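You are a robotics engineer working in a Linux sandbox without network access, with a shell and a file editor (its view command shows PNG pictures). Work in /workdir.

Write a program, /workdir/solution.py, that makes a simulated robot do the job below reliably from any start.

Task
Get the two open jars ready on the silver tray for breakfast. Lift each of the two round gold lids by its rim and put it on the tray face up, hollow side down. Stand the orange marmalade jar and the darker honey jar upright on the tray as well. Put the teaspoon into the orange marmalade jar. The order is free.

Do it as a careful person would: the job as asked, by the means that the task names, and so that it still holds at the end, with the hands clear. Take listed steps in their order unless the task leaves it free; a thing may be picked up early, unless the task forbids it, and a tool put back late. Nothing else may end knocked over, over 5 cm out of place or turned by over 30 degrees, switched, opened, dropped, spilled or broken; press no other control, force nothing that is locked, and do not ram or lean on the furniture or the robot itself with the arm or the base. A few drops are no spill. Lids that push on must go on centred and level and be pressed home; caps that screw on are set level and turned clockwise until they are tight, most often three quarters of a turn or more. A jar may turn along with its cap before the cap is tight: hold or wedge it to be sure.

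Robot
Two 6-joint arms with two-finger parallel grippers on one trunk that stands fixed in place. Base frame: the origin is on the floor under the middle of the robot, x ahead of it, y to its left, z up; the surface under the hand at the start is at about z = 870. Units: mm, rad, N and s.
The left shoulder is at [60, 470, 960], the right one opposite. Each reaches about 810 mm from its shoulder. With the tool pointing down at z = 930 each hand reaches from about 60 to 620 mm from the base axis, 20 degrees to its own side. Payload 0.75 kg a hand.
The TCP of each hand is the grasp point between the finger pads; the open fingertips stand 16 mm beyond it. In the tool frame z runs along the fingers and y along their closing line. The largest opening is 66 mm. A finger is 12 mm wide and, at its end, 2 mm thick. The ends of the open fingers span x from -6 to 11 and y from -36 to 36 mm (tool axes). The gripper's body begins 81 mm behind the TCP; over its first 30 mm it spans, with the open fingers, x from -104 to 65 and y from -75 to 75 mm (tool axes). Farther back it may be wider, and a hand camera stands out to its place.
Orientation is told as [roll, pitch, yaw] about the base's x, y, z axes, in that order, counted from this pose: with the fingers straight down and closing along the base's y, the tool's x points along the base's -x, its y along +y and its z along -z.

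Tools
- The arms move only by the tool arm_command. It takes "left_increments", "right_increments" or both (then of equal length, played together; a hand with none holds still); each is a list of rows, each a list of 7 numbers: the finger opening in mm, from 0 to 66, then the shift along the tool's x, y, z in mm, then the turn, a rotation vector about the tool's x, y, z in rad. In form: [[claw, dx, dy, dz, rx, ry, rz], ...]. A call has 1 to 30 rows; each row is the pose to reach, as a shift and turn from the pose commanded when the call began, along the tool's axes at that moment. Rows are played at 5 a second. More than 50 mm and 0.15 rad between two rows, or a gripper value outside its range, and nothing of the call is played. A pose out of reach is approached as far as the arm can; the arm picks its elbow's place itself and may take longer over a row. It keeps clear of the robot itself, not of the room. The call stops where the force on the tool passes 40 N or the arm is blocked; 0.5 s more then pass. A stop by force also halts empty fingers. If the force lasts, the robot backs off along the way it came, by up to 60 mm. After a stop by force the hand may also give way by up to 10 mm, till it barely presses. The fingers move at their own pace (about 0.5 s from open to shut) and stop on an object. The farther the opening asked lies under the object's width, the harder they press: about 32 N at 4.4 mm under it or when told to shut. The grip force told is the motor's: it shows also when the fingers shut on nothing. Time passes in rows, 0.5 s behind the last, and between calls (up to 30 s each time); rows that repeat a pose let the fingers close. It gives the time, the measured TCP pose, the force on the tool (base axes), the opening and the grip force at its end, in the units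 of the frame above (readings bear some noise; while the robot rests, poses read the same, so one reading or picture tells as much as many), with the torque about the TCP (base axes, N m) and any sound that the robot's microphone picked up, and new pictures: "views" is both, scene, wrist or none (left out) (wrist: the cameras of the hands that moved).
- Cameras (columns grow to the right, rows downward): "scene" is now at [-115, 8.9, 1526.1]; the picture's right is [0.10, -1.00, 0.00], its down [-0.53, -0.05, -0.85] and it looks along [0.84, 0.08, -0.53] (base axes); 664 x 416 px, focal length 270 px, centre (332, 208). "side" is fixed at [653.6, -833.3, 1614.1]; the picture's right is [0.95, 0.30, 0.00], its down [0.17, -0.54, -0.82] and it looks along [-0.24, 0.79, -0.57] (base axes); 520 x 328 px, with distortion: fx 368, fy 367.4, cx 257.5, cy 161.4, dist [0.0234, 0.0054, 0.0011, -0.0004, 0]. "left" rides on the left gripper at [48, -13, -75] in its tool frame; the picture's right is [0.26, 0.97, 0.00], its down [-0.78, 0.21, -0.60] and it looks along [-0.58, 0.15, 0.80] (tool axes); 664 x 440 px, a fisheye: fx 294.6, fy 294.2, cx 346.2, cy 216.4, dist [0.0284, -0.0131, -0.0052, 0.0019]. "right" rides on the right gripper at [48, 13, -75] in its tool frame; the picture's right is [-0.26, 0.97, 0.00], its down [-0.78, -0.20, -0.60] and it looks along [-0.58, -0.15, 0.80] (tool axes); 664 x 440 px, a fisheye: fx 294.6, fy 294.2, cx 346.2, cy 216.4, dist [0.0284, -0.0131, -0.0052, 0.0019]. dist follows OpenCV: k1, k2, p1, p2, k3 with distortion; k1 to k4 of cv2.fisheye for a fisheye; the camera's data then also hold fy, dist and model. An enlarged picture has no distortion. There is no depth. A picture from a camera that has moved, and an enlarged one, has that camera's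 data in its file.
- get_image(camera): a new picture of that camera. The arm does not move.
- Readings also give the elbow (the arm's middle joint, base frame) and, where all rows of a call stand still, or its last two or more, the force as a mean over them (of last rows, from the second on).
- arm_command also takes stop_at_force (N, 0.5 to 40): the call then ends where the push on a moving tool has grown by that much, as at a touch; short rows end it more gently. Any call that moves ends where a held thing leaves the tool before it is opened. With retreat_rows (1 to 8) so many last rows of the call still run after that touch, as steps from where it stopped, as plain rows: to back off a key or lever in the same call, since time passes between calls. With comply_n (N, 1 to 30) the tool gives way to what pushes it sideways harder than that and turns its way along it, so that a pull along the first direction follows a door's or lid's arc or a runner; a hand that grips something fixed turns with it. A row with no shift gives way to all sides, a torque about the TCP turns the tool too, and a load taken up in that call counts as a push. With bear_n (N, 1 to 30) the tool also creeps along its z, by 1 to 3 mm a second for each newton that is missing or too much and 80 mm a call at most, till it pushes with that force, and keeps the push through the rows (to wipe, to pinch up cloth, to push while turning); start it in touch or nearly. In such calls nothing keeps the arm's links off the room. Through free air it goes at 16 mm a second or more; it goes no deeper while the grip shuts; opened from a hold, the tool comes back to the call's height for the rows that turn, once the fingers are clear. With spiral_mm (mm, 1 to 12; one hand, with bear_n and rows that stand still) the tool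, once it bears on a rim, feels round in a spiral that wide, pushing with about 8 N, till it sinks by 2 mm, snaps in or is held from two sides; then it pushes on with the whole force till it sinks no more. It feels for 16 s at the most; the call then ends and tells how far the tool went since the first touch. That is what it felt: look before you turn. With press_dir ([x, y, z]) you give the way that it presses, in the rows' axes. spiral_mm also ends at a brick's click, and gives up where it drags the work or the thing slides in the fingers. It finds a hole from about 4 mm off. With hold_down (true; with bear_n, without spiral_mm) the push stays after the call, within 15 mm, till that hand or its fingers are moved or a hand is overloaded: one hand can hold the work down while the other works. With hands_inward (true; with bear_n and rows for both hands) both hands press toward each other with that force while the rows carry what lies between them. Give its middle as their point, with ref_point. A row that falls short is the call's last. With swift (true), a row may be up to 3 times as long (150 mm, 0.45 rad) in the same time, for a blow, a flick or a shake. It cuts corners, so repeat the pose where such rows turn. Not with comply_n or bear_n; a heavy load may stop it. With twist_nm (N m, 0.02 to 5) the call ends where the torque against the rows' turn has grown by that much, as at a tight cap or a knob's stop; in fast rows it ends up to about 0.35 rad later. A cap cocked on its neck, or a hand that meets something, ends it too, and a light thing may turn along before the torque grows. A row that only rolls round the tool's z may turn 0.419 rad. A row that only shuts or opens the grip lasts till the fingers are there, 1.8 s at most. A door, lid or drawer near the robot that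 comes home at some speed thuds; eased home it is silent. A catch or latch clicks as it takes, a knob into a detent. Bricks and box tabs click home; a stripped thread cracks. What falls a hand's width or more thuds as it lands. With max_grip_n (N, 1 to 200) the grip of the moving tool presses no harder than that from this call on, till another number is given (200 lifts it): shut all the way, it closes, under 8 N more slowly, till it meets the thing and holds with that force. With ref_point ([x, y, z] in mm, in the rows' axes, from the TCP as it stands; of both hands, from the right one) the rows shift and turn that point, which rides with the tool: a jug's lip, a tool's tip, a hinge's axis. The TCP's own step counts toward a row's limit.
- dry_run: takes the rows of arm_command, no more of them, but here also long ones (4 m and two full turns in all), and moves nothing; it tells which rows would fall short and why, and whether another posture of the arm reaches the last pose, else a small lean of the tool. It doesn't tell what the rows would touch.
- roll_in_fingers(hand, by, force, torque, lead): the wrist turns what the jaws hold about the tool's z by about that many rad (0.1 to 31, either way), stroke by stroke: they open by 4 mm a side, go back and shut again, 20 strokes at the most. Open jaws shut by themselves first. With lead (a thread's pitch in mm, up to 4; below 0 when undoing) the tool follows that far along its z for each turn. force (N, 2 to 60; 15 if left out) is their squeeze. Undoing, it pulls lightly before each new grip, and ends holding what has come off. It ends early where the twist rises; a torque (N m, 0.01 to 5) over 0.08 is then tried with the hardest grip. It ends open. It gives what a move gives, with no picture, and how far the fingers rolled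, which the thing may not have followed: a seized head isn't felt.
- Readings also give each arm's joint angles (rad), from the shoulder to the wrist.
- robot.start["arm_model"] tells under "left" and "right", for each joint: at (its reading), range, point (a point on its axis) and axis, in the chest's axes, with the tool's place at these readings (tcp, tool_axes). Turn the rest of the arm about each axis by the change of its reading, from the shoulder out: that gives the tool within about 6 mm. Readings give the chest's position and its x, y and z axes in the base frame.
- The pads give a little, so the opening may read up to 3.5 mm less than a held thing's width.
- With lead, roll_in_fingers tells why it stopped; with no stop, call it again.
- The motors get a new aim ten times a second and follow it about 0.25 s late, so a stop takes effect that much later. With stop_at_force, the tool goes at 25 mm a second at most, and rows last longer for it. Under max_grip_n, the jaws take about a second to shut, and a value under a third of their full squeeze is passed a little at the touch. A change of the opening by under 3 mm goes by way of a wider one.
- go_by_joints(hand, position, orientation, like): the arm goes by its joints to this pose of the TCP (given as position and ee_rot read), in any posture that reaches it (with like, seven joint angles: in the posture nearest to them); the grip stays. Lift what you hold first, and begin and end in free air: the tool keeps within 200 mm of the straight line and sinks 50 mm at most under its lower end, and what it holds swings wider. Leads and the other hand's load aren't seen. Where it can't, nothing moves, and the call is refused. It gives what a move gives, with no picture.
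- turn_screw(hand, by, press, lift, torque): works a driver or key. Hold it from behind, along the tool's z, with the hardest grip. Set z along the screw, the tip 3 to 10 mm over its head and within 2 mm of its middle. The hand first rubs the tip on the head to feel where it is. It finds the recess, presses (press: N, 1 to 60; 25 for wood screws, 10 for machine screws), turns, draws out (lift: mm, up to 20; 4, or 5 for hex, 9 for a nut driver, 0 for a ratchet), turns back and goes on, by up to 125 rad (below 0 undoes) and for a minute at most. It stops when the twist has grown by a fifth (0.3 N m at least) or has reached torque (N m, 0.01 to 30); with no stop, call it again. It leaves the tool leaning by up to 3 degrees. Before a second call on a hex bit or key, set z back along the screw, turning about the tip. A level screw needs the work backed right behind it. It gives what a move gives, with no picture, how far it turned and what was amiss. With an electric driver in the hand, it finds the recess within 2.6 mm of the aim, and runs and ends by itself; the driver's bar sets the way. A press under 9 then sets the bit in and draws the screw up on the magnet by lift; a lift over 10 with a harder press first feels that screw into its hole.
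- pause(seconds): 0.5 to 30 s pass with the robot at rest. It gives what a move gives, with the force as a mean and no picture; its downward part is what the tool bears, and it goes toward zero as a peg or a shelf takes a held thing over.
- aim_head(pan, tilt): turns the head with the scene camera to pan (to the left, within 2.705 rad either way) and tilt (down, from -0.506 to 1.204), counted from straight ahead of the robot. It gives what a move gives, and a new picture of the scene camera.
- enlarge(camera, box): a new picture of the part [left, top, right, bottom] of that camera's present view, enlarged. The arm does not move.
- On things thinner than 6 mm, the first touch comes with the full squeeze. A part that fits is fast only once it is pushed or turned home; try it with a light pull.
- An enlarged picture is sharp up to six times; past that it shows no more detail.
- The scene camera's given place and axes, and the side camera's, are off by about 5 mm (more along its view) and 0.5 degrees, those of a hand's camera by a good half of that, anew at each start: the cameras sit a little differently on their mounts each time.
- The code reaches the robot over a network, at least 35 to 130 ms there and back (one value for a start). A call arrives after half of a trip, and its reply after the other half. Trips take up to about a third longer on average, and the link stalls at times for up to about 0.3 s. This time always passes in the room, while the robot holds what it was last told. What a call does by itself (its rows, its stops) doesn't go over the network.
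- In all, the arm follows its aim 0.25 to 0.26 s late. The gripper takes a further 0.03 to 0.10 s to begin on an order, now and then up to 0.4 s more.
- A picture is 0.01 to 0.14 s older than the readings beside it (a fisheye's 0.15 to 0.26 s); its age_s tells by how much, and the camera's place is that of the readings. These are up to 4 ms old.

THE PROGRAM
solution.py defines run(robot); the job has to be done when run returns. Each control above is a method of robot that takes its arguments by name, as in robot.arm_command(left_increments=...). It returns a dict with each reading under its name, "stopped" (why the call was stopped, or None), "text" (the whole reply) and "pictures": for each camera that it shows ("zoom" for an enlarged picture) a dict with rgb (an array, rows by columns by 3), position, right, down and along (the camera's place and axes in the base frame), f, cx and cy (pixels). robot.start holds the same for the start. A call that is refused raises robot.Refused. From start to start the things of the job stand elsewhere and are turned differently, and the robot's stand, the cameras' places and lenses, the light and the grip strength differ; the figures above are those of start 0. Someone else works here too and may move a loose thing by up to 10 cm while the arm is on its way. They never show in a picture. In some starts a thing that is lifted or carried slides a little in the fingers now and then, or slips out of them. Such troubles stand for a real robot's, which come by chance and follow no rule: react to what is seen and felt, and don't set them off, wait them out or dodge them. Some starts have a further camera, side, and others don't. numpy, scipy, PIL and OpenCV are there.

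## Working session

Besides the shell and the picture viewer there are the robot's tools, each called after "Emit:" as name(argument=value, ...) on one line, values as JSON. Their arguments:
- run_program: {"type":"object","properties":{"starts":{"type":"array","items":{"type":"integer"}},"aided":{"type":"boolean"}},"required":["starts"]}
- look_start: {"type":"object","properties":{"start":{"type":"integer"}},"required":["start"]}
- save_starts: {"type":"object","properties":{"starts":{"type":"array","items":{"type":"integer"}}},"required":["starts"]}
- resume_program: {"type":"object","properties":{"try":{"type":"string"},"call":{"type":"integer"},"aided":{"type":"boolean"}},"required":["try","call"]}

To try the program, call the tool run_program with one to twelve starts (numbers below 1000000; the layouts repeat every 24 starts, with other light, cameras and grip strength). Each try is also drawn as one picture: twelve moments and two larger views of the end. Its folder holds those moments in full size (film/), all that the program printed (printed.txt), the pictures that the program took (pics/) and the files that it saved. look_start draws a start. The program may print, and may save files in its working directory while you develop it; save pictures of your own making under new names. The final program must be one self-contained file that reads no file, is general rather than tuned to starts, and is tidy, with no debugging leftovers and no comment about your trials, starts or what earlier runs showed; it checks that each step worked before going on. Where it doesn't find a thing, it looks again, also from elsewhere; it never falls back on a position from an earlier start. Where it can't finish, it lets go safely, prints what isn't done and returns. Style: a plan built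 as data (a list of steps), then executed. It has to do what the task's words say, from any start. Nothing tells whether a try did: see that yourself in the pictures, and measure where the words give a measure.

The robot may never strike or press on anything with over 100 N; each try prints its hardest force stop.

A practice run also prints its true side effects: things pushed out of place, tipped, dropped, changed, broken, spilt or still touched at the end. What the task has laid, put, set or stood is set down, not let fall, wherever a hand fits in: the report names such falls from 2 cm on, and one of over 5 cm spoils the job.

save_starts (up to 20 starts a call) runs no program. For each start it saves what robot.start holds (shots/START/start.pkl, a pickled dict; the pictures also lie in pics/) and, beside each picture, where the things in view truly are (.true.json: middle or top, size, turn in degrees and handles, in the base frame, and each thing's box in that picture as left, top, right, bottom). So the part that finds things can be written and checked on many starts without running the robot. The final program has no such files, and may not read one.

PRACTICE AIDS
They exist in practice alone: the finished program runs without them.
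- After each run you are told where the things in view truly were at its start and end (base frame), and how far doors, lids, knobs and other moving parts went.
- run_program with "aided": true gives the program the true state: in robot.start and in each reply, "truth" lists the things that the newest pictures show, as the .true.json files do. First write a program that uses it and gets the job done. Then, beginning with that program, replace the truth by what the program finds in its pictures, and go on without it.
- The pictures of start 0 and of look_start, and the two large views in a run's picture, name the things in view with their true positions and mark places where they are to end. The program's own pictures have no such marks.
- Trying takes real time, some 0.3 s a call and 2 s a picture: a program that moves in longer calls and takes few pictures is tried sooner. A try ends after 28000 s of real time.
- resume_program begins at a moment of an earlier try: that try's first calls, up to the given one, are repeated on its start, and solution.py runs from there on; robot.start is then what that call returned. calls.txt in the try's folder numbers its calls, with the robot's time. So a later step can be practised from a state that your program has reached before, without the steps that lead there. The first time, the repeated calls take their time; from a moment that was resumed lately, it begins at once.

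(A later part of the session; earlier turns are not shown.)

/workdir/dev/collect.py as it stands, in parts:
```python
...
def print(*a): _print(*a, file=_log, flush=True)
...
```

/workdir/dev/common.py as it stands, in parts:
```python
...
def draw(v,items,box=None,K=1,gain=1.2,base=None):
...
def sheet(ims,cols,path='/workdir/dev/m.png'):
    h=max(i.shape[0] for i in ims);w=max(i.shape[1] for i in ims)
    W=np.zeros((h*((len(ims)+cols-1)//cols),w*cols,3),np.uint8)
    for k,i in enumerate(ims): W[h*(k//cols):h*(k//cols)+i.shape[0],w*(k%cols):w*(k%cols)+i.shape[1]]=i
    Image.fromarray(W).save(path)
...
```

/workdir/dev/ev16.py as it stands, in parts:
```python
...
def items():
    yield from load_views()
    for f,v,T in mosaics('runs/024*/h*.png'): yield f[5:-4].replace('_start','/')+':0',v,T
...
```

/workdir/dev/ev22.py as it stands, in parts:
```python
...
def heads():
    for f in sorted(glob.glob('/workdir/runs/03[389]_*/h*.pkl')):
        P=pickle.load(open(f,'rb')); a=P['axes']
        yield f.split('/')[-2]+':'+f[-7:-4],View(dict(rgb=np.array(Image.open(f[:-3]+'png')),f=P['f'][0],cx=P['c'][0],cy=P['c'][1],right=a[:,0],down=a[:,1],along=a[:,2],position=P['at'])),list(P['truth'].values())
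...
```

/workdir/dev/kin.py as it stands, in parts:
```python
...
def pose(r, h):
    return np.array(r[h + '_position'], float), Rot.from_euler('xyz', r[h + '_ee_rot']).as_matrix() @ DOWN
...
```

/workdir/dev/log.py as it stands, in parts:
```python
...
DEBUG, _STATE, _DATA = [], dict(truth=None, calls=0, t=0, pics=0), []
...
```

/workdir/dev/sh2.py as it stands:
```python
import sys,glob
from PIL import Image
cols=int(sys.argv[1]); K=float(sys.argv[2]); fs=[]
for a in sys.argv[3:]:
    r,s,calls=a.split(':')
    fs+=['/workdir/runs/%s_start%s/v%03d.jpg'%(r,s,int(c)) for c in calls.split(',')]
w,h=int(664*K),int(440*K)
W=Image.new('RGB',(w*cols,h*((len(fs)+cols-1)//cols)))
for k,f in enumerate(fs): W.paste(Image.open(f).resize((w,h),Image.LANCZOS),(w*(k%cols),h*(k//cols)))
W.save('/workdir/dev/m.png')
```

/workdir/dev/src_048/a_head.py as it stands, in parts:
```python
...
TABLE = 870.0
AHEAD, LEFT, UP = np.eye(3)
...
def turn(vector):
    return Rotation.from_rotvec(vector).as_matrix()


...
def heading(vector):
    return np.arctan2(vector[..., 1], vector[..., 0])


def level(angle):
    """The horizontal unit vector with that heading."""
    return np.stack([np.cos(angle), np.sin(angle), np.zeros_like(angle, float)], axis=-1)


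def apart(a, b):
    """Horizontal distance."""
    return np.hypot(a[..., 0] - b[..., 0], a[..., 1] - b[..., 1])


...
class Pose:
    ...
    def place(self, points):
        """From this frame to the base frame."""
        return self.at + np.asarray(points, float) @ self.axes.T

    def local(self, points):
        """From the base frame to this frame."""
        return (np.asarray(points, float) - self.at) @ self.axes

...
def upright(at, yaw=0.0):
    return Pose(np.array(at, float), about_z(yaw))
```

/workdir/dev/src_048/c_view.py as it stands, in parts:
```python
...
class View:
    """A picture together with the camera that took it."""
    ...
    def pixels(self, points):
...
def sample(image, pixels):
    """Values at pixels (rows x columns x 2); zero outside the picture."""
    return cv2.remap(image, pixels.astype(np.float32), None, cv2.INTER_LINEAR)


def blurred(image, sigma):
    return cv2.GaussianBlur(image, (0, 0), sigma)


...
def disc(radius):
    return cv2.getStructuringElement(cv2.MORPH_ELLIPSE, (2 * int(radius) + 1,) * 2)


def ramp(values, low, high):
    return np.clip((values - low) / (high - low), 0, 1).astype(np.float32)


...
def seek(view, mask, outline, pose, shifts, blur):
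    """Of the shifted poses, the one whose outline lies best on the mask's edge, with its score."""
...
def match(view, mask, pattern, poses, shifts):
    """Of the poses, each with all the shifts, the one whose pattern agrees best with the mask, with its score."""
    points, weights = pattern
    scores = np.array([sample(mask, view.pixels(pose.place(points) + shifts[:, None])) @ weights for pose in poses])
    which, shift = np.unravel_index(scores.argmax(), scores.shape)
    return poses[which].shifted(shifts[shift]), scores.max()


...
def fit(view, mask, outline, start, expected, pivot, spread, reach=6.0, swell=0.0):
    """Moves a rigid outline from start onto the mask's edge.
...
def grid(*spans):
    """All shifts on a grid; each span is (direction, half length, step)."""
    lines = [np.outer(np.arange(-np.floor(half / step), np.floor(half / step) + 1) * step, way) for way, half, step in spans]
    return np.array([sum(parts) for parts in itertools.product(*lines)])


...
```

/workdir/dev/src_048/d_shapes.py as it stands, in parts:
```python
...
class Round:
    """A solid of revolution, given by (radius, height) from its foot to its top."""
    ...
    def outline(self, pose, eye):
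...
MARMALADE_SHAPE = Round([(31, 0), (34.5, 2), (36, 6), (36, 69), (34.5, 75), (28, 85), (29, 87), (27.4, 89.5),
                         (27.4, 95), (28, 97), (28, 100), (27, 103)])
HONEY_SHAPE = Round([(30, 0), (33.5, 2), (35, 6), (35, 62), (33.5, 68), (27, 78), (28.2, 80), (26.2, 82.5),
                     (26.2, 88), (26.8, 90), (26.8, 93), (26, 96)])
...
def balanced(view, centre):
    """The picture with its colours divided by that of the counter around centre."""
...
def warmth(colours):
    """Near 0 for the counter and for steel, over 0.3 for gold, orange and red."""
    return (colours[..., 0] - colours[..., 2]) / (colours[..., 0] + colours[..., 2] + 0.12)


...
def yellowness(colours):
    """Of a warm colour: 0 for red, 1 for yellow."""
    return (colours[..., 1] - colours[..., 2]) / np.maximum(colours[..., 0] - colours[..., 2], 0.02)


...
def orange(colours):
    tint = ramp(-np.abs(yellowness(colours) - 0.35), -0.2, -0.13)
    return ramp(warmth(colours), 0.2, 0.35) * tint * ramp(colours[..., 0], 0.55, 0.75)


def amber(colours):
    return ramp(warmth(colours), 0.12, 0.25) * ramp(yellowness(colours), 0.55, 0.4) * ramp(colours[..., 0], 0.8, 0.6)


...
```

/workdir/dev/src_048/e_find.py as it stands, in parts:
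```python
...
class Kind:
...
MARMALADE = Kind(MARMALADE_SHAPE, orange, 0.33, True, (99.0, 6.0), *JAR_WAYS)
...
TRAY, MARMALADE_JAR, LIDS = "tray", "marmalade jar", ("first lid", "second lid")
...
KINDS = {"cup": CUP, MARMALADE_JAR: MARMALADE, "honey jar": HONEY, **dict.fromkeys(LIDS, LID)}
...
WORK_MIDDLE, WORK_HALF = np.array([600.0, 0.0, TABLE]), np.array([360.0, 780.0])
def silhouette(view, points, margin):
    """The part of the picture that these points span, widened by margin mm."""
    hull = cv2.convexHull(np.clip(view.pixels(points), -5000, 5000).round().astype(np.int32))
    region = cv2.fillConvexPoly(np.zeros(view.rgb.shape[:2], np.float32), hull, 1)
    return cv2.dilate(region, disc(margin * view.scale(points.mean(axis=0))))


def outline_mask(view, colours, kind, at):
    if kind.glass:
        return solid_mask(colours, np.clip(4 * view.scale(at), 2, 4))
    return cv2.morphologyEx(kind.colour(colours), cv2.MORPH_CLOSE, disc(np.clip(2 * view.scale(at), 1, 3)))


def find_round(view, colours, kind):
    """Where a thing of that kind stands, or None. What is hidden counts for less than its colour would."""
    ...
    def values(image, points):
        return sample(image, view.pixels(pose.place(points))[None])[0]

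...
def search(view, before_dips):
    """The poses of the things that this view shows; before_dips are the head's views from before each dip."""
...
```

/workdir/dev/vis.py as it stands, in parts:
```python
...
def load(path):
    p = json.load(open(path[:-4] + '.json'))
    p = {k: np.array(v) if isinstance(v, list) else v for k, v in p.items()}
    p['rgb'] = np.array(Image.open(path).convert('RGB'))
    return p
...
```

View /workdir/runs/050_start98/film.png

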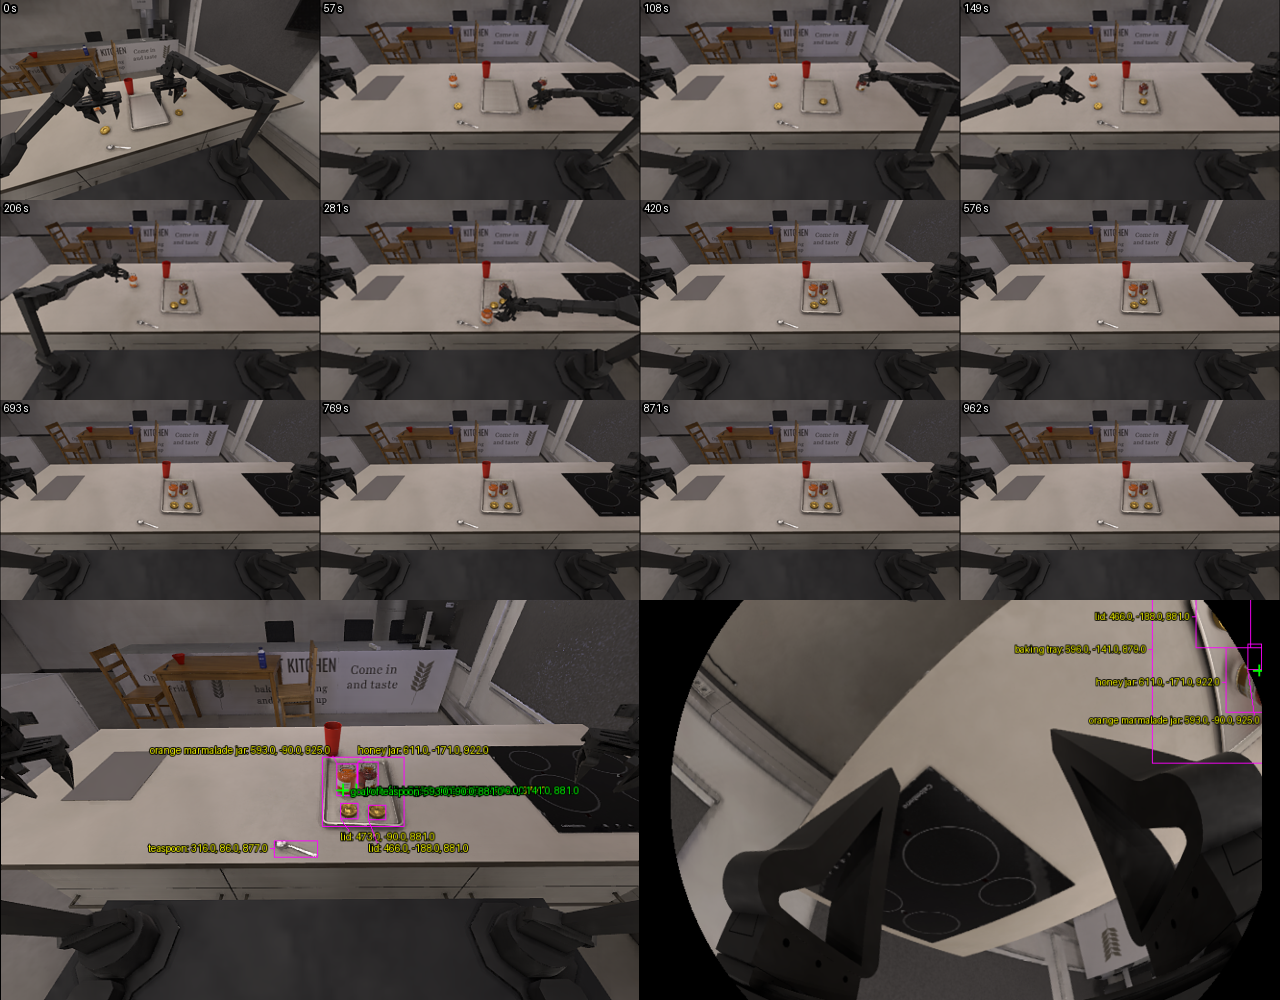

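```bash
cd /workdir && cat > dev/hv.py <<'E'
import sys; args=sys.argv[1:]
exec(open('/workdir/dev/common.py').read()); cv2.setNumThreads(1)
def head(f):
    P=pickle.load(open(f,'rb')); rgb=np.array(Image.open(f[:-3]+'png'))
    v=View(dict(rgb=rgb,f=P['f'][0],fy=P['f'][1],cx=P['c'][0],cy=P['c'][1],right=[1,0,0],down=[0,1,0],along=[0,0,1],position=[0,0,0]),Pose(P['at'],P['axes']))
    return v,P['truth']
def hfile(a):
    r,s,c=a.split(':'); return '/workdir/runs/%s_start%s/h%03d.pkl'%(r,s,int(c))
if __name__=='__main__':
    ims=[]
    for a in args:
        v,T=head(hfile(a)); col=balanced(v,WORK_MIDDLE); sc=search(v,[]); p=sc.get(MARMALADE_JAR) or upright(np.r_[T['orange marmalade jar']['centre'][:2],TABLE])
        u=v.pixels(p.place(50*UP)); box=(u[0]-55,u[1]-55,110,110); it=[(MARMALADE_SHAPE.outline(p,v.pose.at)[0][::2],(0,255,0))]
        ims+=[draw(v,[],box,3,1.5),draw(v,it,box,3,base=outline_mask(v,col,MARMALADE,p.at)),draw(v,it,box,3,base=orange(col))]
    sheet(ims,6 if len(args)>2 else 3)
E
python dev/hv.py 050:98:138 050:98:169; cp dev/m.png dev/m2.png; python dev/sh2.py 3 0.7 050:98:176,178,195
```

```text
(no output)
```

View /workdir/dev/m2.png

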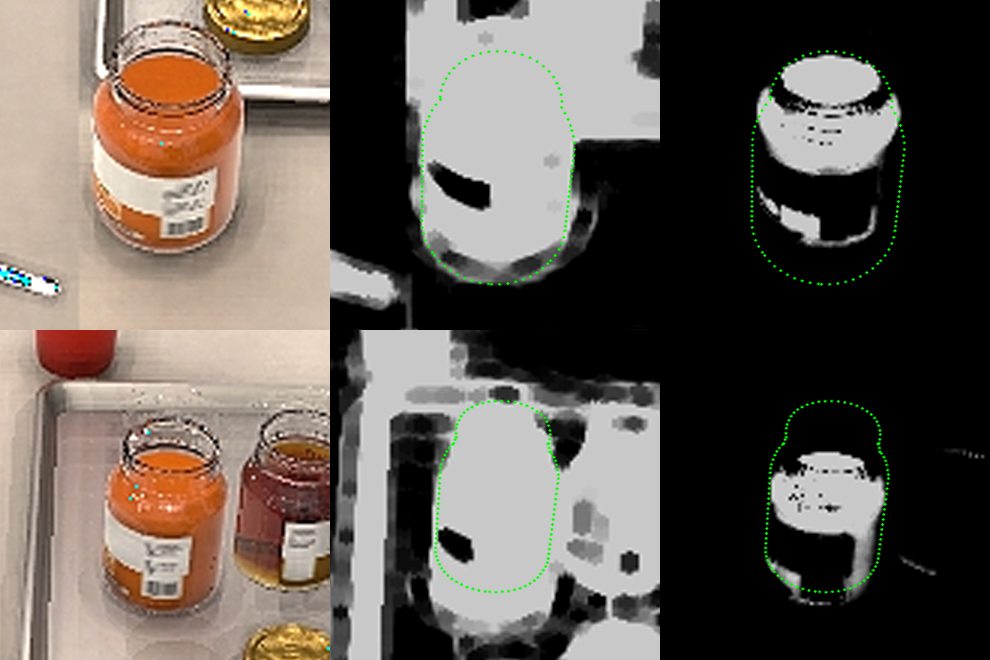

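View /workdir/dev/m.png

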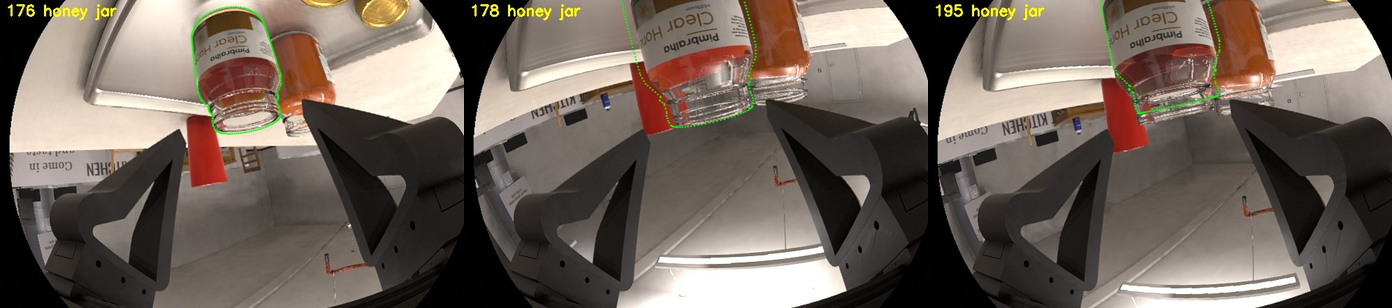

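```bash
cd /workdir && cat > dev/ev34.py <<'E'
import sys; sys.argv=['x']; __name__='x'
exec(open('/workdir/dev/hv.py').read())
# one record for each jar place that the head has seen
TN={MARMALADE_JAR:'orange marmalade jar','honey jar':'honey jar'}
out=[]
for r in sorted(glob.glob('/workdir/runs/04[5-8]_*')+glob.glob('/workdir/runs/05*')):
    seen=set()
    for f in sorted(glob.glob(r+'/h[0-9]*.pkl')):
        P=pickle.load(open(f,'rb')); T=P['truth']
        if abs(heading(P['axes'][:,2]))>0.1 or not all(n in T for n in TN.values()): continue
        key=tuple(np.round(np.r_[T['honey jar']['centre'],T['orange marmalade jar']['centre']]/15))
        last=f==sorted(glob.glob(r+'/h[0-9]*.pkl'))[-1]
        if key in seen and not last: continue
        seen.add(key)
        v,T=head(f); col=balanced(v,WORK_MIDDLE); w=copy.copy(v); res={}
        for name,kind in KINDS.items():
            DEBUG.clear(); p=find_round(w,col,kind); res[name]=(p and p.at,' '.join(map(str,DEBUG)))
            if p: w.usable=w.usable*(1-silhouette(w,kind.shape.outline(p,w.pose.at)[0],8))
        out.append((f,res))
pickle.dump(out,open('/workdir/dev/heads.pkl','wb')); print(len(out))
E
time python dev/ev34.py
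```

```text
168
real	2m40.436s
user	3m41.091s
sys	0m16.759s
```

```bash
cd /workdir && cat > dev/ev35.py <<'E'
import sys; sys.argv=['x']; __name__='x'
exec(open('/workdir/dev/hv.py').read())
from scipy.optimize import least_squares
TN={MARMALADE_JAR:'orange marmalade jar','honey jar':'honey jar'}
H=pickle.load(open('/workdir/dev/heads.pkl','rb')); runs={}
for f,res in H: runs.setdefault(os.path.dirname(f),[]).append((f,res))
CASES=[]
for r,L in runs.items():
    X,Y,W=[],[],[]
    for f,res in L:
        P=pickle.load(open(f,'rb')); T=P['truth']; eye=P['at']
        for n,(at,_) in res.items():
            if at is None or n=='cup': continue
            c=[T[k] for k in ((TN[n],) if n in TN else ('lid0','lid1','lid')) if k in T]; t=min(c,key=lambda t:apart(np.array(t['centre']),at))
            if apart(np.array(t['centre']),at)<45 and t['tilt']<5: X.append(t['centre']); Y.append(at+KINDS[n].shape.height/2*UP); W.append(1 if n in LIDS else .4)
    X,Y,W=map(np.array,(X,Y,W))
    def mapped(p,X,z):
        d=(X-eye-p[:3])@turn(p[3:]).T; return eye+d*((z-eye[2])/d[...,2])[...,None]
    p=least_squares(lambda p:np.r_[((mapped(p,X,Y[:,2])-Y)[:,:2]*W[:,None]).ravel(),p[:3]/8,p[3:]/.015],np.zeros(6),loss='soft_l1',f_scale=1.5).x
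    for f,res in L:
        T=pickle.load(open(f,'rb'))['truth']
        for n in TN:
            t=T[TN[n]]
            if t['tilt']>5: continue
            h=KINDS[n].shape.height/2; want=mapped(p,np.array(t['centre']),np.array(TABLE+h))-h*UP
            CASES.append((f,n,want,res[n][0],res[n][1],t['centre'][2]-h>872))
pickle.dump(CASES,open('/workdir/dev/jarcases.pkl','wb'))
for n in TN:
  for on in (0,1):
    E=np.array([(at-want)[:2] for f,m,want,at,_,o in CASES if m==n and at is not None and o==on]); d=np.hypot(*E.T)
    print(n,on,len(E),'missing',sum(m==n and at is None and o==on for f,m,want,at,_,o in CASES),'median',np.median(E,0),'pct',np.percentile(d,[50,80,90,95,100]))
E
python dev/ev35.py
```

```text
marmalade jar 0 73 missing 0 median [0.9 0.1] pct [ 0.9  1.5  1.8  2.  17.7]
marmalade jar 1 86 missing 4 median [1.3 0.1] pct [ 1.7  3.2  5.1  6.4 26.3]
honey jar 0 62 missing 0 median [-0.1  0. ] pct [0.5 0.7 1.  1.1 1.9]
honey jar 1 106 missing 0 median [-0.   0.2] pct [0.7 1.1 1.3 1.7 3. ]
```

```bash
cd /workdir && cat > dev/ev36.py <<'E'
import sys; sys.argv=['x']; __name__='x'
exec(open('/workdir/dev/hv.py').read())
C=pickle.load(open('/workdir/dev/jarcases.pkl','rb')); out=[]
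for f,n,want,at,dbg,on in C:
    v,T=head(f); col=balanced(v,WORK_MIDDLE); kind=KINDS[n]; core=kind.shape.core
    u=v.pixels(want+50*UP).astype(int); x0,y0=max(u[0]-90,0),max(u[1]-90,0)
    v.rgb,v.usable,col=(a[y0:y0+180,x0:x0+180].copy() for a in (v.rgb,v.usable,col)); v.middle=v.middle-(x0,y0); v.size=np.array(v.rgb.shape[1::-1])
    tint=blurred(kind.colour(col),0.8)
    rough,cover=match(v,tint,(core,np.full(len(core),1/len(core))),[upright(np.round(want/8)*8*[1,1,0]+TABLE*UP)],grid((AHEAD,96,8),(LEFT,48,8)))
    out.append((f,n,want,at,on,v.__dict__|{'pose':(v.pose.at,v.pose.axes)},col,rough.at,cover))
pickle.dump(out,open('/workdir/dev/jarcrops.pkl','wb'))
E
time python dev/ev36.py; cat > dev/ev37.py <<'E'
import sys; args=sys.argv[1:]
exec(open('/workdir/dev/common.py').read()); cv2.setNumThreads(1)
def crops():
    for f,n,want,at,on,d,col,rough,cover in pickle.load(open('/workdir/dev/jarcrops.pkl','rb')):
        v=View.__new__(View); v.__dict__=d|{'pose':Pose(*d['pose'])}
        yield f[14:].replace('_start',':'),n,want,at,on,v,col,upright(rough),cover
def stats(name,R):
    for n in (MARMALADE_JAR,'honey jar'):
        for on in (0,1):
            E=np.array([r[2][:2] for r in R if r[0]==n and r[1]==on]); S=np.array([r[3] for r in R if r[0]==n and r[1]==on])
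            if len(E): print(name,n[:3],on,len(E),'median',np.median(E,0),'pct',np.percentile(np.hypot(*(E-np.median(E,0)).T),[50,80,90,95,100]),'sup',np.percentile(S*100,[0,5,50]))
FILL={MARMALADE_JAR:Round([(35,52),(35,69),(33.5,75),(26,86)]),'honey jar':Round([(34,48),(34,62),(32.5,68),(25,79)])}
if __name__=='__main__':
    R0,R1,R2=[],[],[]
    for tag,n,want,at,on,v,col,rough,cover in crops():
        kind=KINDS[n]; R0.append((n,on,rough.at-want,cover))
        toward=level(heading(rough.at-v.pose.at)); shifts=grid((toward,12+0.45*kind.shape.height,3),(np.cross(UP,toward),24,3))
        for R,m in ((R1,ramp(warmth(col),.15,.35)),(R2,kind.colour(col))):
            m=cv2.morphologyEx(m,cv2.MORPH_CLOSE,disc(2))
            p=seek(v,m,FILL[n].outline,rough,shifts,1.5)[0]; F=fit(v,m,FILL[n].outline,p,p,p.at,[8,8,0,0,0,0],4)
            R.append((n,on,F.pose.at-want,F.support))
    stats('rough',R0); stats('warm',R1); stats('colour',R2)
E
time python dev/ev37.py
```

```text
rough mar 0 73 median [16.6  4.2] pct [21.2 28.1 34.  35.  40.7] sup [53.3 56.  67.5]
rough mar 1 90 median [16.6  2.4] pct [10.1 22.2 24.9 29.8 36. ] sup [31.  45.3 63.1]
rough hon 0 62 median [-5.4  2.4] pct [11.1 19.3 22.4 22.8 27. ] sup [37.7 46.  57.3]
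rough hon 1 106 median [3.4 3.3] pct [10.5 13.9 19.2 29.  36.7] sup [37.9 41.  59.4]
warm mar 0 73 median [-3.  -0.6] pct [ 7.6 16.2 18.2 19.  20.6] sup [46.3 47.8 52.6]
warm mar 1 90 median [-1.6  0.8] pct [ 5.9 15.4 16.3 16.6 17.9] sup [35.3 47.  54. ]
warm hon 0 62 median [-10.4   4.7] pct [ 4.  16.6 23.  23.8 24.9] sup [35.4 36.9 45.7]
warm hon 1 106 median [-1.6  0.9] pct [ 8.7 11.3 12.8 13.3 40.2] sup [35.9 36.9 43.8]
colour mar 0 73 median [-6.  -0.7] pct [ 7.5 21.6 24.4 25.2 26.6] sup [39.7 40.4 46.7]
colour mar 1 90 median [-1.8  0.7] pct [ 7.8 20.3 21.1 21.7 23. ] sup [38.7 40.3 46.3]
colour hon 0 62 median [-13.5   5.5] pct [ 6.1 26.3 28.  28.1 31.8] sup [40.8 41.4 47.7]
colour hon 1 106 median [-2.9  0.7] pct [11.7 13.8 15.5 16.3 27.1] sup [38.5 40.8 48.8]
real	0m11.814s
user	0m9.832s
sys	0m2.171s

real	0m13.253s
user	0m11.400s
sys	0m2.048s
```

```bash
cd /workdir && cat > dev/ev38.py <<'E'
import sys; sys.argv=['x']; __name__='x'
exec(open('/workdir/dev/ev37.py').read())
def upper(shape,lo):
    def o(pose,eye):
        p,n=shape.outline(pose,eye); k=pose.local(p)[:,2]>lo; return p[k],n[k]
    return o
for zt,rt in ((86,26),(84,26),(82,28)):
  FILL={MARMALADE_JAR:upper(Round([(35,0),(35,69),(33.5,75),(rt,zt)]),55),'honey jar':upper(Round([(34,0),(34,62),(32.5,68),(rt-1,zt-7)]),48)}
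  R1,R2=[],[]
  for tag,n,want,at,on,v,col,rough,cover in crops():
    kind=KINDS[n]
    toward=level(heading(rough.at-v.pose.at)); shifts=grid((toward,12+0.45*kind.shape.height,3),(np.cross(UP,toward),24,3))
    for R,m in ((R1,ramp(warmth(col),.15,.35)),(R2,kind.colour(col))):
        m=cv2.morphologyEx(m,cv2.MORPH_CLOSE,disc(2))
        p=seek(v,m,FILL[n],rough,shifts,1.5)[0]; F=fit(v,m,FILL[n],p,p,p.at,[8,8,0,0,0,0],4)
        R.append((n,on,F.pose.at-want,F.support))
  print(zt,rt); stats('warm',R1); stats('colour',R2)
E
time python dev/ev38.py
```

```text
86 26
warm mar 0 73 median [-7. -3.] pct [3.6 5.4 6.1 7.  8.7] sup [65.  68.6 80. ]
warm mar 1 90 median [-4.3 -0.2] pct [2.5 3.7 4.5 5.7 6.8] sup [47.5 68.8 83.2]
warm hon 0 62 median [-11.3   4.8] pct [ 2.8  5.9  8.  14.3 47.4] sup [25.  50.1 66.7]
warm hon 1 106 median [-7.4  1.6] pct [ 5.   8.4  9.3  9.5 11.2] sup [48.1 51.9 64.1]
colour mar 0 73 median [-8.6 -4.4] pct [3.8 5.3 6.4 7.8 9. ] sup [55. 58. 70.]
colour mar 1 90 median [-6.1 -0.1] pct [2.5 3.6 4.7 5.3 7.4] sup [30.  54.8 66.7]
colour hon 0 62 median [-15.1   6.1] pct [ 3.6  6.8 12.2 12.8 14.1] sup [30.5 58.2 69.2]
colour hon 1 106 median [-12.6   1.4] pct [ 7.4  9.8 10.3 11.6 12.1] sup [44.3 52.1 70.5]
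84 26
warm mar 0 73 median [-4.8 -2.2] pct [3.7 5.4 5.8 6.4 7.7] sup [62.  69.1 82.3]
warm mar 1 90 median [-1.9 -0. ] pct [2.3 3.5 4.5 5.5 6.2] sup [46.8 67.1 82.4]
warm hon 0 62 median [-8.7  4.2] pct [ 2.7  4.6  7.3 15.  49.7] sup [29.1 47.7 66.2]
warm hon 1 106 median [-5.1  1.3] pct [ 4.6  8.9  9.7 10.  12.2] sup [44.9 52.1 61.5]
colour mar 0 73 median [-6.2 -3.3] pct [3.5 4.8 6.1 6.3 7.1] sup [53.2 59.3 72.2]
colour mar 1 90 median [-3.9 -0.1] pct [2.4 3.6 4.4 4.8 5.5] sup [28.7 49.7 67.5]
colour hon 0 62 median [-13.1   5.6] pct [ 2.8  4.6  7.1 12.6 22.7] sup [41.2 58.  76.6]
colour hon 1 106 median [-10.8   1.1] pct [ 6.3  9.9 10.8 11.1 12.3] sup [40.5 55.1 71.8]
82 28
warm mar 0 73 median [-4.1 -1.7] pct [3.7 5.3 5.7 6.3 7.9] sup [57.7 66.2 80.8]
warm mar 1 90 median [-1.6 -0.1] pct [2.1 3.6 4.4 5.3 5.8] sup [47.4 65.1 82.1]
warm hon 0 62 median [-8.   4.1] pct [ 2.7  4.7  7.3 15.1 51.1] sup [24.4 48.1 63.8]
warm hon 1 106 median [-4.5  1.4] pct [ 4.5  8.5  9.7 10.  12.8] sup [45.5 50.6 60.5]
colour mar 0 73 median [-5.4 -2.9] pct [3.1 4.7 5.8 6.  7.4] sup [50.  54.9 70.4]
colour mar 1 90 median [-3.4 -0. ] pct [2.3 3.5 4.2 5.  9. ] sup [30.8 49.7 67.1]
colour hon 0 62 median [-12.6   5.5] pct [ 2.6  4.4  7.2 12.7 23.1] sup [35.8 58.6 76.3]
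colour hon 1 106 median [-10.3   1. ] pct [ 6.1  9.5 10.6 11.1 12.1] sup [41.6 55.3 71.1]
real	0m29.188s
user	0m25.948s
sys	0m3.431s
```

```bash
cd /workdir && cat > dev/ev39.py <<'E'
import sys; sys.argv=['x']; __name__='x'
exec(open('/workdir/dev/ev37.py').read())
def arc(radius,height,half):
    def outline(pose,eye):
        outward=level(heading(pose.at-eye)+np.linspace(-half,half,24))
        return pose.place(height*UP)+radius*outward,outward
    return outline
for (rm,zm),(rh,zh),half in (((28,79),(27,66),1.2),((30,77),(31,63),1.5),((32,75),(33,61),1.6)):
  FILL={MARMALADE_JAR:arc(rm,zm,half),'honey jar':arc(rh,zh,half)}
  R1,R2=[],[]
  for tag,n,want,at,on,v,col,rough,cover in crops():
    kind=KINDS[n]
    toward=level(heading(rough.at-v.pose.at)); shifts=grid((toward,12+0.45*kind.shape.height,3),(np.cross(UP,toward),24,3))
    m=cv2.morphologyEx(kind.colour(col),cv2.MORPH_CLOSE,disc(2))
    p,s=seek(v,m,FILL[n],rough,shifts,1.5); R1.append((n,on,p.at-want,s))
    m=outline_mask(v,col,kind,p.at); q=seek(v,m,kind.shape.outline,p,grid((toward,9,3),(np.cross(UP,toward),6,3)),1.5)[0]
    F=fit(v,m,kind.shape.outline,q,q,q.at,[8,8,0,0,0,0],4,1.0)
    R2.append((n,on,(F.pose if F.support>.5 else p).at-want,F.support))
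  print(rm,zm); stats('arc',R1); stats('both',R2)
E
time python dev/ev39.py
```

```text
28 79
arc mar 0 73 median [-0.1 -1.8] pct [4.  5.9 6.6 6.9 7.7] sup [49.2 52.5 60.5]
arc mar 1 90 median [ 1.2 -0.3] pct [ 2.8  4.1  5.  15.1 59.7] sup [26.1 40.2 56.6]
arc hon 0 62 median [-3.2 -1.1] pct [ 3.6  6.9 10.8 17.  39.2] sup [31.3 43.8 54.1]
arc hon 1 106 median [-1. -2.] pct [ 5.5 13.  14.1 14.6 23.7] sup [36.7 40.9 53.6]
both mar 0 73 median [0.9 0.1] pct [0.6 1.1 1.2 1.4 1.5] sup [39.2 71.5 77.7]
both mar 1 90 median [1.2 0.2] pct [ 1.   2.4  4.9  7.3 59.7] sup [16.3 43.2 69.5]
both hon 0 62 median [-0.2  0. ] pct [ 0.4  0.7  1.   1.7 29.2] sup [24.1 87.3 98.5]
both hon 1 106 median [0.  0.2] pct [0.6 1.1 1.4 1.8 2.9] sup [60.  71.8 87.3]
30 77
arc mar 0 73 median [-1.3 -2. ] pct [3.8 5.5 5.9 6.3 7.9] sup [41.5 43.  55. ]
arc mar 1 90 median [0.6 1. ] pct [ 3.3  4.8  6.2 18.5 59.1] sup [20.2 33.9 47.4]
arc hon 0 62 median [-2.   1.3] pct [ 2.9  4.5  5.3 14.4 42.3] sup [23.4 44.5 55.1]
arc hon 1 106 median [-0.3  0.6] pct [ 4.5 11.1 12.  13.1 15.9] sup [32.9 41.6 50.8]
both mar 0 73 median [0.9 0.1] pct [0.6 1.1 1.3 1.4 3.6] sup [39.2 71.5 77.7]
both mar 1 90 median [1.1 0.1] pct [ 1.   2.5  5.4 17.3 59.5] sup [31.1 43.2 69.2]
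both hon 0 62 median [-0.2  0. ] pct [ 0.4  0.7  1.3  1.7 30.5] sup [43.6 87.3 98.5]
both hon 1 106 median [0.  0.2] pct [0.6 1.1 1.3 1.8 2.8] sup [60.  71.8 87.3]
32 75
arc mar 0 73 median [-2.3 -1.2] pct [ 3.   5.3  6.6  7.6 10.9] sup [41.7 42.4 55.9]
arc mar 1 90 median [-0.3  0.7] pct [ 2.9  4.9 14.  16.2 57.9] sup [18.8 33.8 48.2]
arc hon 0 62 median [-1.2  0.8] pct [ 2.7  4.5  5.9 13.4 40.3] sup [23.6 43.9 60. ]
arc hon 1 106 median [-0.4  0.3] pct [ 4.4 11.2 12.5 13.5 18.1] sup [31.1 44.3 54.7]
both mar 0 73 median [0.9 0.1] pct [0.6 1.1 1.3 1.4 2.1] sup [39.2 71.5 77.7]
both mar 1 90 median [1.1 0.1] pct [ 1.   2.7  6.9 22.2 59. ] sup [31.1 43.2 69.2]
both hon 0 62 median [-0.2  0. ] pct [ 0.4  0.7  1.   1.7 29.2] sup [24.1 87.3 98.5]
both hon 1 106 median [0.  0.2] pct [0.6 1.1 1.3 1.8 2.8] sup [60.  71.8 87.3]
real	0m24.383s
user	0m22.207s
sys	0m2.338s
```

```bash
cd /workdir && cat > dev/ev39.py <<'E'
import sys; sys.argv=['x']; __name__='x'
exec(open('/workdir/dev/ev37.py').read())
def upper(shape,level_,depth):
    prof=[tuple(p) for p in shape.profile[1:-1] if p[1]<level_]+[(np.interp(level_,*shape.profile[1:-1].T[::-1]),level_)]
    s=Round(prof)
    def o(pose,eye):
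        p,n=s.outline(pose,eye); k=pose.local(p)[:,2]>level_-depth; return p[k],n[k]
    return o
for zm,zh,depth,span in ((77,66,25,12),(79,70,25,12),(79,70,35,12),(79,70,25,18)):
  FILL={MARMALADE_JAR:upper(MARMALADE_SHAPE,zm,depth),'honey jar':upper(HONEY_SHAPE,zh,depth)}
  R1,R2=[],[]; bad=[]
  for tag,n,want,at,on,v,col,rough,cover in crops():
    kind=KINDS[n]
    toward=level(heading(rough.at-v.pose.at)); shifts=grid((toward,12+0.45*kind.shape.height,3),(np.cross(UP,toward),24,3))
    m=cv2.morphologyEx(kind.colour(col),cv2.MORPH_CLOSE,disc(2))
    p,s=seek(v,m,FILL[n],rough,shifts,1.5); R1.append((n,on,p.at-want,s))
    m=outline_mask(v,col,kind,p.at); q=seek(v,m,kind.shape.outline,p,grid((toward,span,3),(np.cross(UP,toward),6,3)),1.5)[0]
    F=fit(v,m,kind.shape.outline,q,q,q.at,[8,8,0,0,0,0],4,1.0)
    R2.append((n,on,(F.pose if F.support>.5 else p).at-want,F.support))
    if np.linalg.norm(R2[-1][2])>12: bad.append((tag,n[:3],R2[-1][2][:2].round().tolist(),round(F.support,2)))
  print(zm,zh,depth,span); stats('top',R1); stats('both',R2); print(bad)
E
time python dev/ev39.py
```

```text
77 66 25 12
top mar 0 73 median [-4.7 -3.4] pct [3.5 5.3 5.7 6.2 7.9] sup [38.  39.1 48. ]
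top mar 1 90 median [-2.5 -0.4] pct [ 2.6  4.2  5.6  7.8 59.1] sup [18.4 36.5 46.6]
top hon 0 62 median [-8.6  4. ] pct [ 2.7  4.4  7.  12.8 25.6] sup [16.9 38.3 52.8]
top hon 1 106 median [-6.5  1.2] pct [ 5.  10.5 11.5 12.2 15.4] sup [33.5 36.8 48.1]
both mar 0 73 median [0.8 0.1] pct [0.6 1.1 1.2 1.4 4.9] sup [39.2 71.5 77.7]
both mar 1 90 median [1.1 0.1] pct [ 0.9  2.5  5.6  7.5 62.7] sup [29.3 53.9 69.8]
both hon 0 62 median [-0.2  0. ] pct [ 0.4  0.7  1.   1.7 34.9] sup [14.5 87.2 98.5]
both hon 1 106 median [-0.   0.2] pct [0.6 1.1 1.3 1.7 2.9] sup [60.  71.8 87.3]
[('048:87/h125.pkl', 'hon', [-33.0, 11.0], 0.15), ('050:96/h109.pkl', 'mar', [-57.0, -22.0], 0.3), ('050:96/h143.pkl', 'mar', [-57.0, -22.0], 0.29)]
79 70 25 12
top mar 0 73 median [-5.3 -3.3] pct [3.7 5.3 5.8 7.3 8.2] sup [38.9 40.8 50. ]
top mar 1 90 median [-3.6 -0.5] pct [ 2.7  4.   5.2  5.8 58. ] sup [18.7 37.2 47.6]
top hon 0 62 median [-12.1   5.1] pct [ 2.7  4.7  6.  13.1 24.3] sup [16.6 40.6 53.8]
top hon 1 106 median [-9.5  1.4] pct [ 5.2  9.9 10.9 11.5 14.6] sup [33.8 37.4 49.4]
both mar 0 73 median [0.8 0.1] pct [0.6 1.1 1.2 1.4 4.9] sup [39.2 71.5 78. ]
both mar 1 90 median [1.1 0.1] pct [ 1.   2.5  5.6  7.5 62.7] sup [29.3 53.9 69.8]
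both hon 0 62 median [-0.2  0. ] pct [ 0.4  0.7  1.   1.5 36.9] sup [40.7 87.3 98.5]
both hon 1 106 median [-0.   0.3] pct [0.6 1.1 1.3 1.7 2.9] sup [60.  71.8 87.6]
[('048:87/h125.pkl', 'hon', [-36.0, 8.0], 0.41), ('050:96/h109.pkl', 'mar', [-57.0, -22.0], 0.3), ('050:96/h143.pkl', 'mar', [-57.0, -22.0], 0.29)]
79 70 35 12
top mar 0 73 median [-4.7 -3.8] pct [4.3 5.7 6.3 7.8 8.6] sup [35.  36.7 45.8]
top mar 1 90 median [-3.5 -0.6] pct [ 3.1  4.6  5.2  7.  58.1] sup [16.9 34.2 43. ]
top hon 0 62 median [-12.    5.1] pct [ 3.   5.   6.1 13.  15.8] sup [15.6 36.7 49.3]
top hon 1 106 median [-9.4  1.3] pct [ 5.6 10.  11.1 12.  14.5] sup [30.6 35.3 45. ]
both mar 0 73 median [0.8 0.1] pct [0.6 1.1 1.2 1.4 4.9] sup [39.2 71.5 78. ]
both mar 1 90 median [1.1 0.1] pct [ 1.   2.5  5.6  7.5 62.7] sup [29.3 53.9 69.8]
both hon 0 62 median [-0.2  0. ] pct [0.4 0.7 1.  1.3 1.9] sup [73.3 87.3 98.5]
both hon 1 106 median [-0.   0.2] pct [0.6 1.1 1.3 1.7 2.9] sup [60.  71.8 87.6]
[('050:96/h109.pkl', 'mar', [-57.0, -22.0], 0.3), ('050:96/h143.pkl', 'mar', [-57.0, -22.0], 0.29)]
79 70 25 18
top mar 0 73 median [-5.3 -3.3] pct [3.7 5.3 5.8 7.3 8.2] sup [38.9 40.8 50. ]
top mar 1 90 median [-3.6 -0.5] pct [ 2.7  4.   5.2  5.8 58. ] sup [18.7 37.2 47.6]
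top hon 0 62 median [-12.1   5.1] pct [ 2.7  4.7  6.  13.1 24.3] sup [16.6 40.6 53.8]
top hon 1 106 median [-9.5  1.4] pct [ 5.2  9.9 10.9 11.5 14.6] sup [33.8 37.4 49.4]
both mar 0 73 median [0.9 0.1] pct [ 0.6  1.1  1.3  1.4 18.5] sup [48.7 71.5 77.7]
both mar 1 90 median [1.1 0.1] pct [ 0.9  2.6  5.6  7.5 62.7] sup [29.3 53.9 69.8]
both hon 0 62 median [-0.2  0. ] pct [ 0.4  0.7  1.   1.7 37. ] sup [42.6 86.3 98.5]
both hon 1 106 median [-0.   0.3] pct [0.6 1.1 1.3 1.7 2.9] sup [60.  71.8 87.3]
[('048:87/h125.pkl', 'hon', [-36.0, 8.0], 0.43), ('050:96/h109.pkl', 'mar', [-57.0, -22.0], 0.3), ('050:96/h143.pkl', 'mar', [-57.0, -22.0], 0.29), ('050:98/h138.pkl', 'mar', [-18.0, 1.0], 0.52)]
real	0m37.722s
user	0m34.377s
sys	0m3.457s
```

```bash
cd /workdir && python dev/hv.py 050:96:109 050:105:96 048:87:125 050:100:192
```

```text
(no output)
```

View /workdir/dev/m.png

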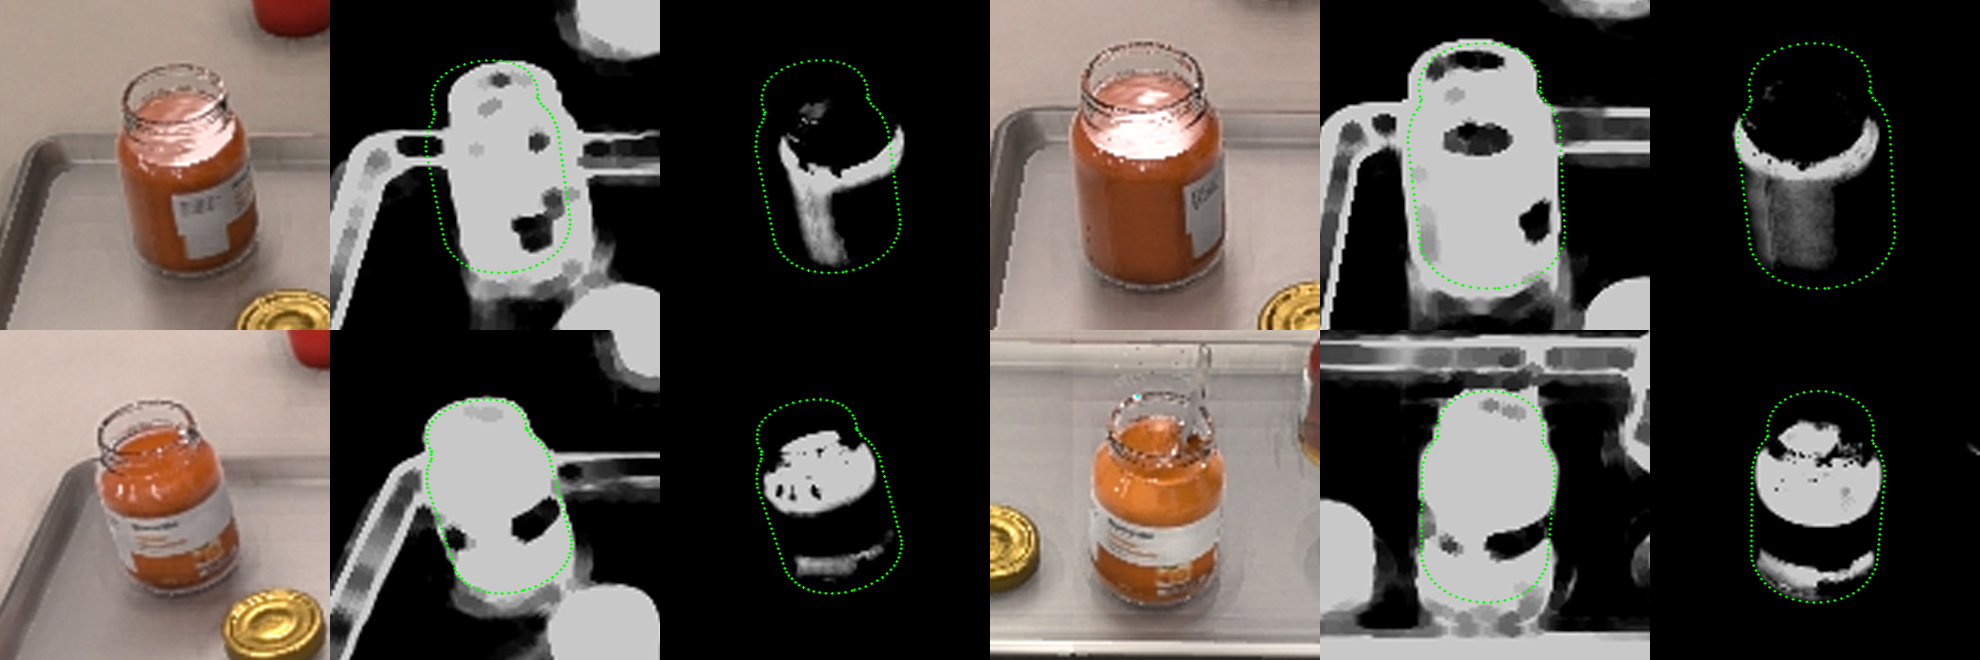

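```bash
cd /workdir && cat > dev/ev40.py <<'E'
import sys; sys.argv=['x']; __name__='x'
exec(open('/workdir/dev/ev37.py').read())
np.set_printoptions(precision=2)
F={}
for tag,n,want,at,on,v,col,rough,cover in crops():
    sh=KINDS[n].shape
    pts=np.vstack([want+grid((AHEAD,20,4),(LEFT,20,4))+z*UP for z in np.arange(10,75,6)])
    c=sample(col,v.pixels(pts)[None])[0]; w=warmth(c)>0.25
    y=yellowness(c)[w]
    f=np.r_[w.mean(),np.percentile(c[w,0],[25,50,75,90]),np.percentile(y,[25,50,75]),np.percentile(warmth(c)[w],[50,80]),np.percentile((c[:,0]-c[:,2])[w],[50,80]),orange(c).mean(),amber(c).mean()]
    F.setdefault(n,[]).append(f)
    if tag in('050:96/h109.pkl','050:105/h096.pkl'): print(tag,n[:3],f)
print('warm, R25 50 75 90, y25 50 75, w50 80, R-B 50 80, orange amber')
for n in F:
    for q in (0,3,50,97,100): print(n[:3],q,np.percentile(F[n],q,axis=0))
E
python dev/ev40.py
```

```text
050:105/h096.pkl mar [0.66 0.61 0.63 0.7  0.78 0.36 0.37 0.38 0.48 0.52 0.45 0.52 0.31 0.47]
050:105/h096.pkl hon [ 0.52  0.47  0.51  0.53  0.59 -0.    0.03  0.05  0.39  0.47  0.31  0.35  0.    0.53]
050:96/h109.pkl mar [0.39 0.68 0.75 0.85 0.92 0.34 0.36 0.38 0.51 0.57 0.53 0.62 0.3  0.14]
050:96/h109.pkl hon [0.42 0.35 0.43 0.52 0.6  0.03 0.06 0.12 0.34 0.42 0.25 0.31 0.   0.53]
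warm, R25 50 75 90, y25 50 75, w50 80, R-B 50 80, orange amber
mar 0 [0.36 0.59 0.63 0.7  0.78 0.27 0.32 0.35 0.39 0.5  0.45 0.52 0.28 0.  ]
mar 3 [0.5  0.63 0.73 0.85 0.92 0.31 0.33 0.36 0.45 0.51 0.52 0.6  0.39 0.  ]
mar 50 [0.65 0.78 0.87 0.95 1.   0.34 0.36 0.38 0.51 0.57 0.62 0.69 0.57 0.08]
mar 97 [0.99 0.91 0.99 1.03 1.09 0.44 0.46 0.48 0.54 0.64 0.72 0.78 0.98 0.35]
mar 100 [1.   0.99 1.06 1.1  1.13 0.45 0.47 0.49 0.58 0.67 0.79 0.84 0.99 0.47]
hon 0 [ 0.2   0.25  0.29  0.33  0.37 -0.03 -0.01  0.02  0.27  0.32  0.17  0.2   0.    0.26]
hon 3 [ 0.23  0.25  0.3   0.34  0.38 -0.02  0.01  0.04  0.29  0.35  0.17  0.21  0.    0.37]
hon 50 [0.47 0.35 0.42 0.48 0.52 0.01 0.04 0.07 0.34 0.42 0.24 0.29 0.   0.58]
hon 97 [0.62 0.6  0.64 0.68 0.72 0.05 0.08 0.12 0.42 0.52 0.41 0.46 0.01 0.71]
hon 100 [0.94 0.62 0.65 0.72 0.85 0.06 0.1  0.13 0.44 0.53 0.42 0.48 0.01 0.81]
```

```bash
cd /workdir && cat > dev/ev41.py <<'E'
import sys; sys.argv=['x']; __name__='x'
exec(open('/workdir/dev/ev37.py').read())
np.set_printoptions(precision=2)
def O(lo,hi): return lambda c: ramp(warmth(c),0.2,0.35)*ramp(-np.abs(yellowness(c)-0.35),-0.2,-0.13)*ramp(c[...,0],lo,hi)
def A(lo,hi): return lambda c: ramp(warmth(c),0.12,0.25)*ramp(yellowness(c),hi,lo)*ramp(c[...,0],0.8,0.6)
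FS=dict(o_old=orange,o45=O(.42,.58),o35=O(.3,.45),a_old=amber,a3=A(.2,.3),a25=A(.15,.25))
R={}
for tag,n,want,at,on,v,col,rough,cover in crops():
    core=KINDS[n].shape.core; pat=(core,np.full(len(core),1/len(core)))
    R.setdefault(('head',n[:3]),[]).append([match(v,blurred(f(col),.8),pat,[upright(want)],grid((AHEAD,48,8),(LEFT,24,8)))[1] for f in FS.values()])
for f in sorted(glob.glob('/workdir/runs/0[45]*/s[0-9]*.pkl'))[::2]:
    S=pickle.load(open(f,'rb'))
    if S['support']<.55: continue
    v=View(dict(rgb=cv2.imdecode(S['rgb'],1),f=S['cam'][0][0],fy=S['cam'][0][1],cx=S['cam'][1][0],cy=S['cam'][1][1],model='fisheye',dist=S['cam'][2],right=[1,0,0],down=[0,1,0],along=[0,0,1],position=[0,0,0]),Pose(*S['view']))
    p=Pose(*S['found']); px=v.pixels(p.place(KINDS[S['name']].shape.core))[None]; u=sample(v.usable,px)
    if u.mean()<.8: continue
    c=sample(balanced(v,p.at),px)
    R.setdefault(('hand',S['name'][:3]),[]).append([(g(c)*u).sum()/u.sum() for g in FS.values()])
print(list(FS))
for k in R:
    for q in (0,5,50,95,100): print(k,len(R[k]),q,np.percentile(R[k],q,axis=0))
E
python dev/ev41.py
```

```text
['o_old', 'o45', 'o35', 'a_old', 'a3', 'a25']
('head', 'mar') 163 0 [0.31 0.43 0.43 0.05 0.   0.  ]
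('head', 'mar') 163 5 [0.55 0.6  0.61 0.06 0.   0.  ]
('head', 'mar') 163 50 [0.64 0.7  0.71 0.22 0.01 0.  ]
('head', 'mar') 163 95 [0.88 0.94 0.94 0.41 0.03 0.02]
('head', 'mar') 163 100 [0.96 0.97 0.97 0.56 0.11 0.09]
('head', 'hon') 168 0 [0.   0.01 0.03 0.34 0.33 0.33]
('head', 'hon') 168 5 [0.   0.01 0.04 0.42 0.4  0.38]
('head', 'hon') 168 50 [0.01 0.03 0.06 0.59 0.56 0.54]
('head', 'hon') 168 95 [0.07 0.11 0.13 0.7  0.67 0.65]
('head', 'hon') 168 100 [0.12 0.17 0.18 0.74 0.73 0.72]
('hand', 'mar') 146 0 [0.05 0.08 0.08 0.   0.   0.  ]
('hand', 'mar') 146 5 [0.34 0.45 0.45 0.   0.   0.  ]
('hand', 'mar') 146 50 [0.75 0.76 0.77 0.05 0.   0.  ]
('hand', 'mar') 146 95 [0.91 0.91 0.91 0.19 0.02 0.01]
('hand', 'mar') 146 100 [0.97 0.97 0.97 0.42 0.03 0.01]
('hand', 'hon') 83 0 [0.   0.   0.01 0.25 0.23 0.22]
('hand', 'hon') 83 5 [0.   0.01 0.01 0.34 0.3  0.26]
('hand', 'hon') 83 50 [0.02 0.05 0.06 0.48 0.45 0.43]
('hand', 'hon') 83 95 [0.05 0.1  0.11 0.7  0.65 0.62]
('hand', 'hon') 83 100 [0.08 0.14 0.15 0.74 0.7  0.67]
```

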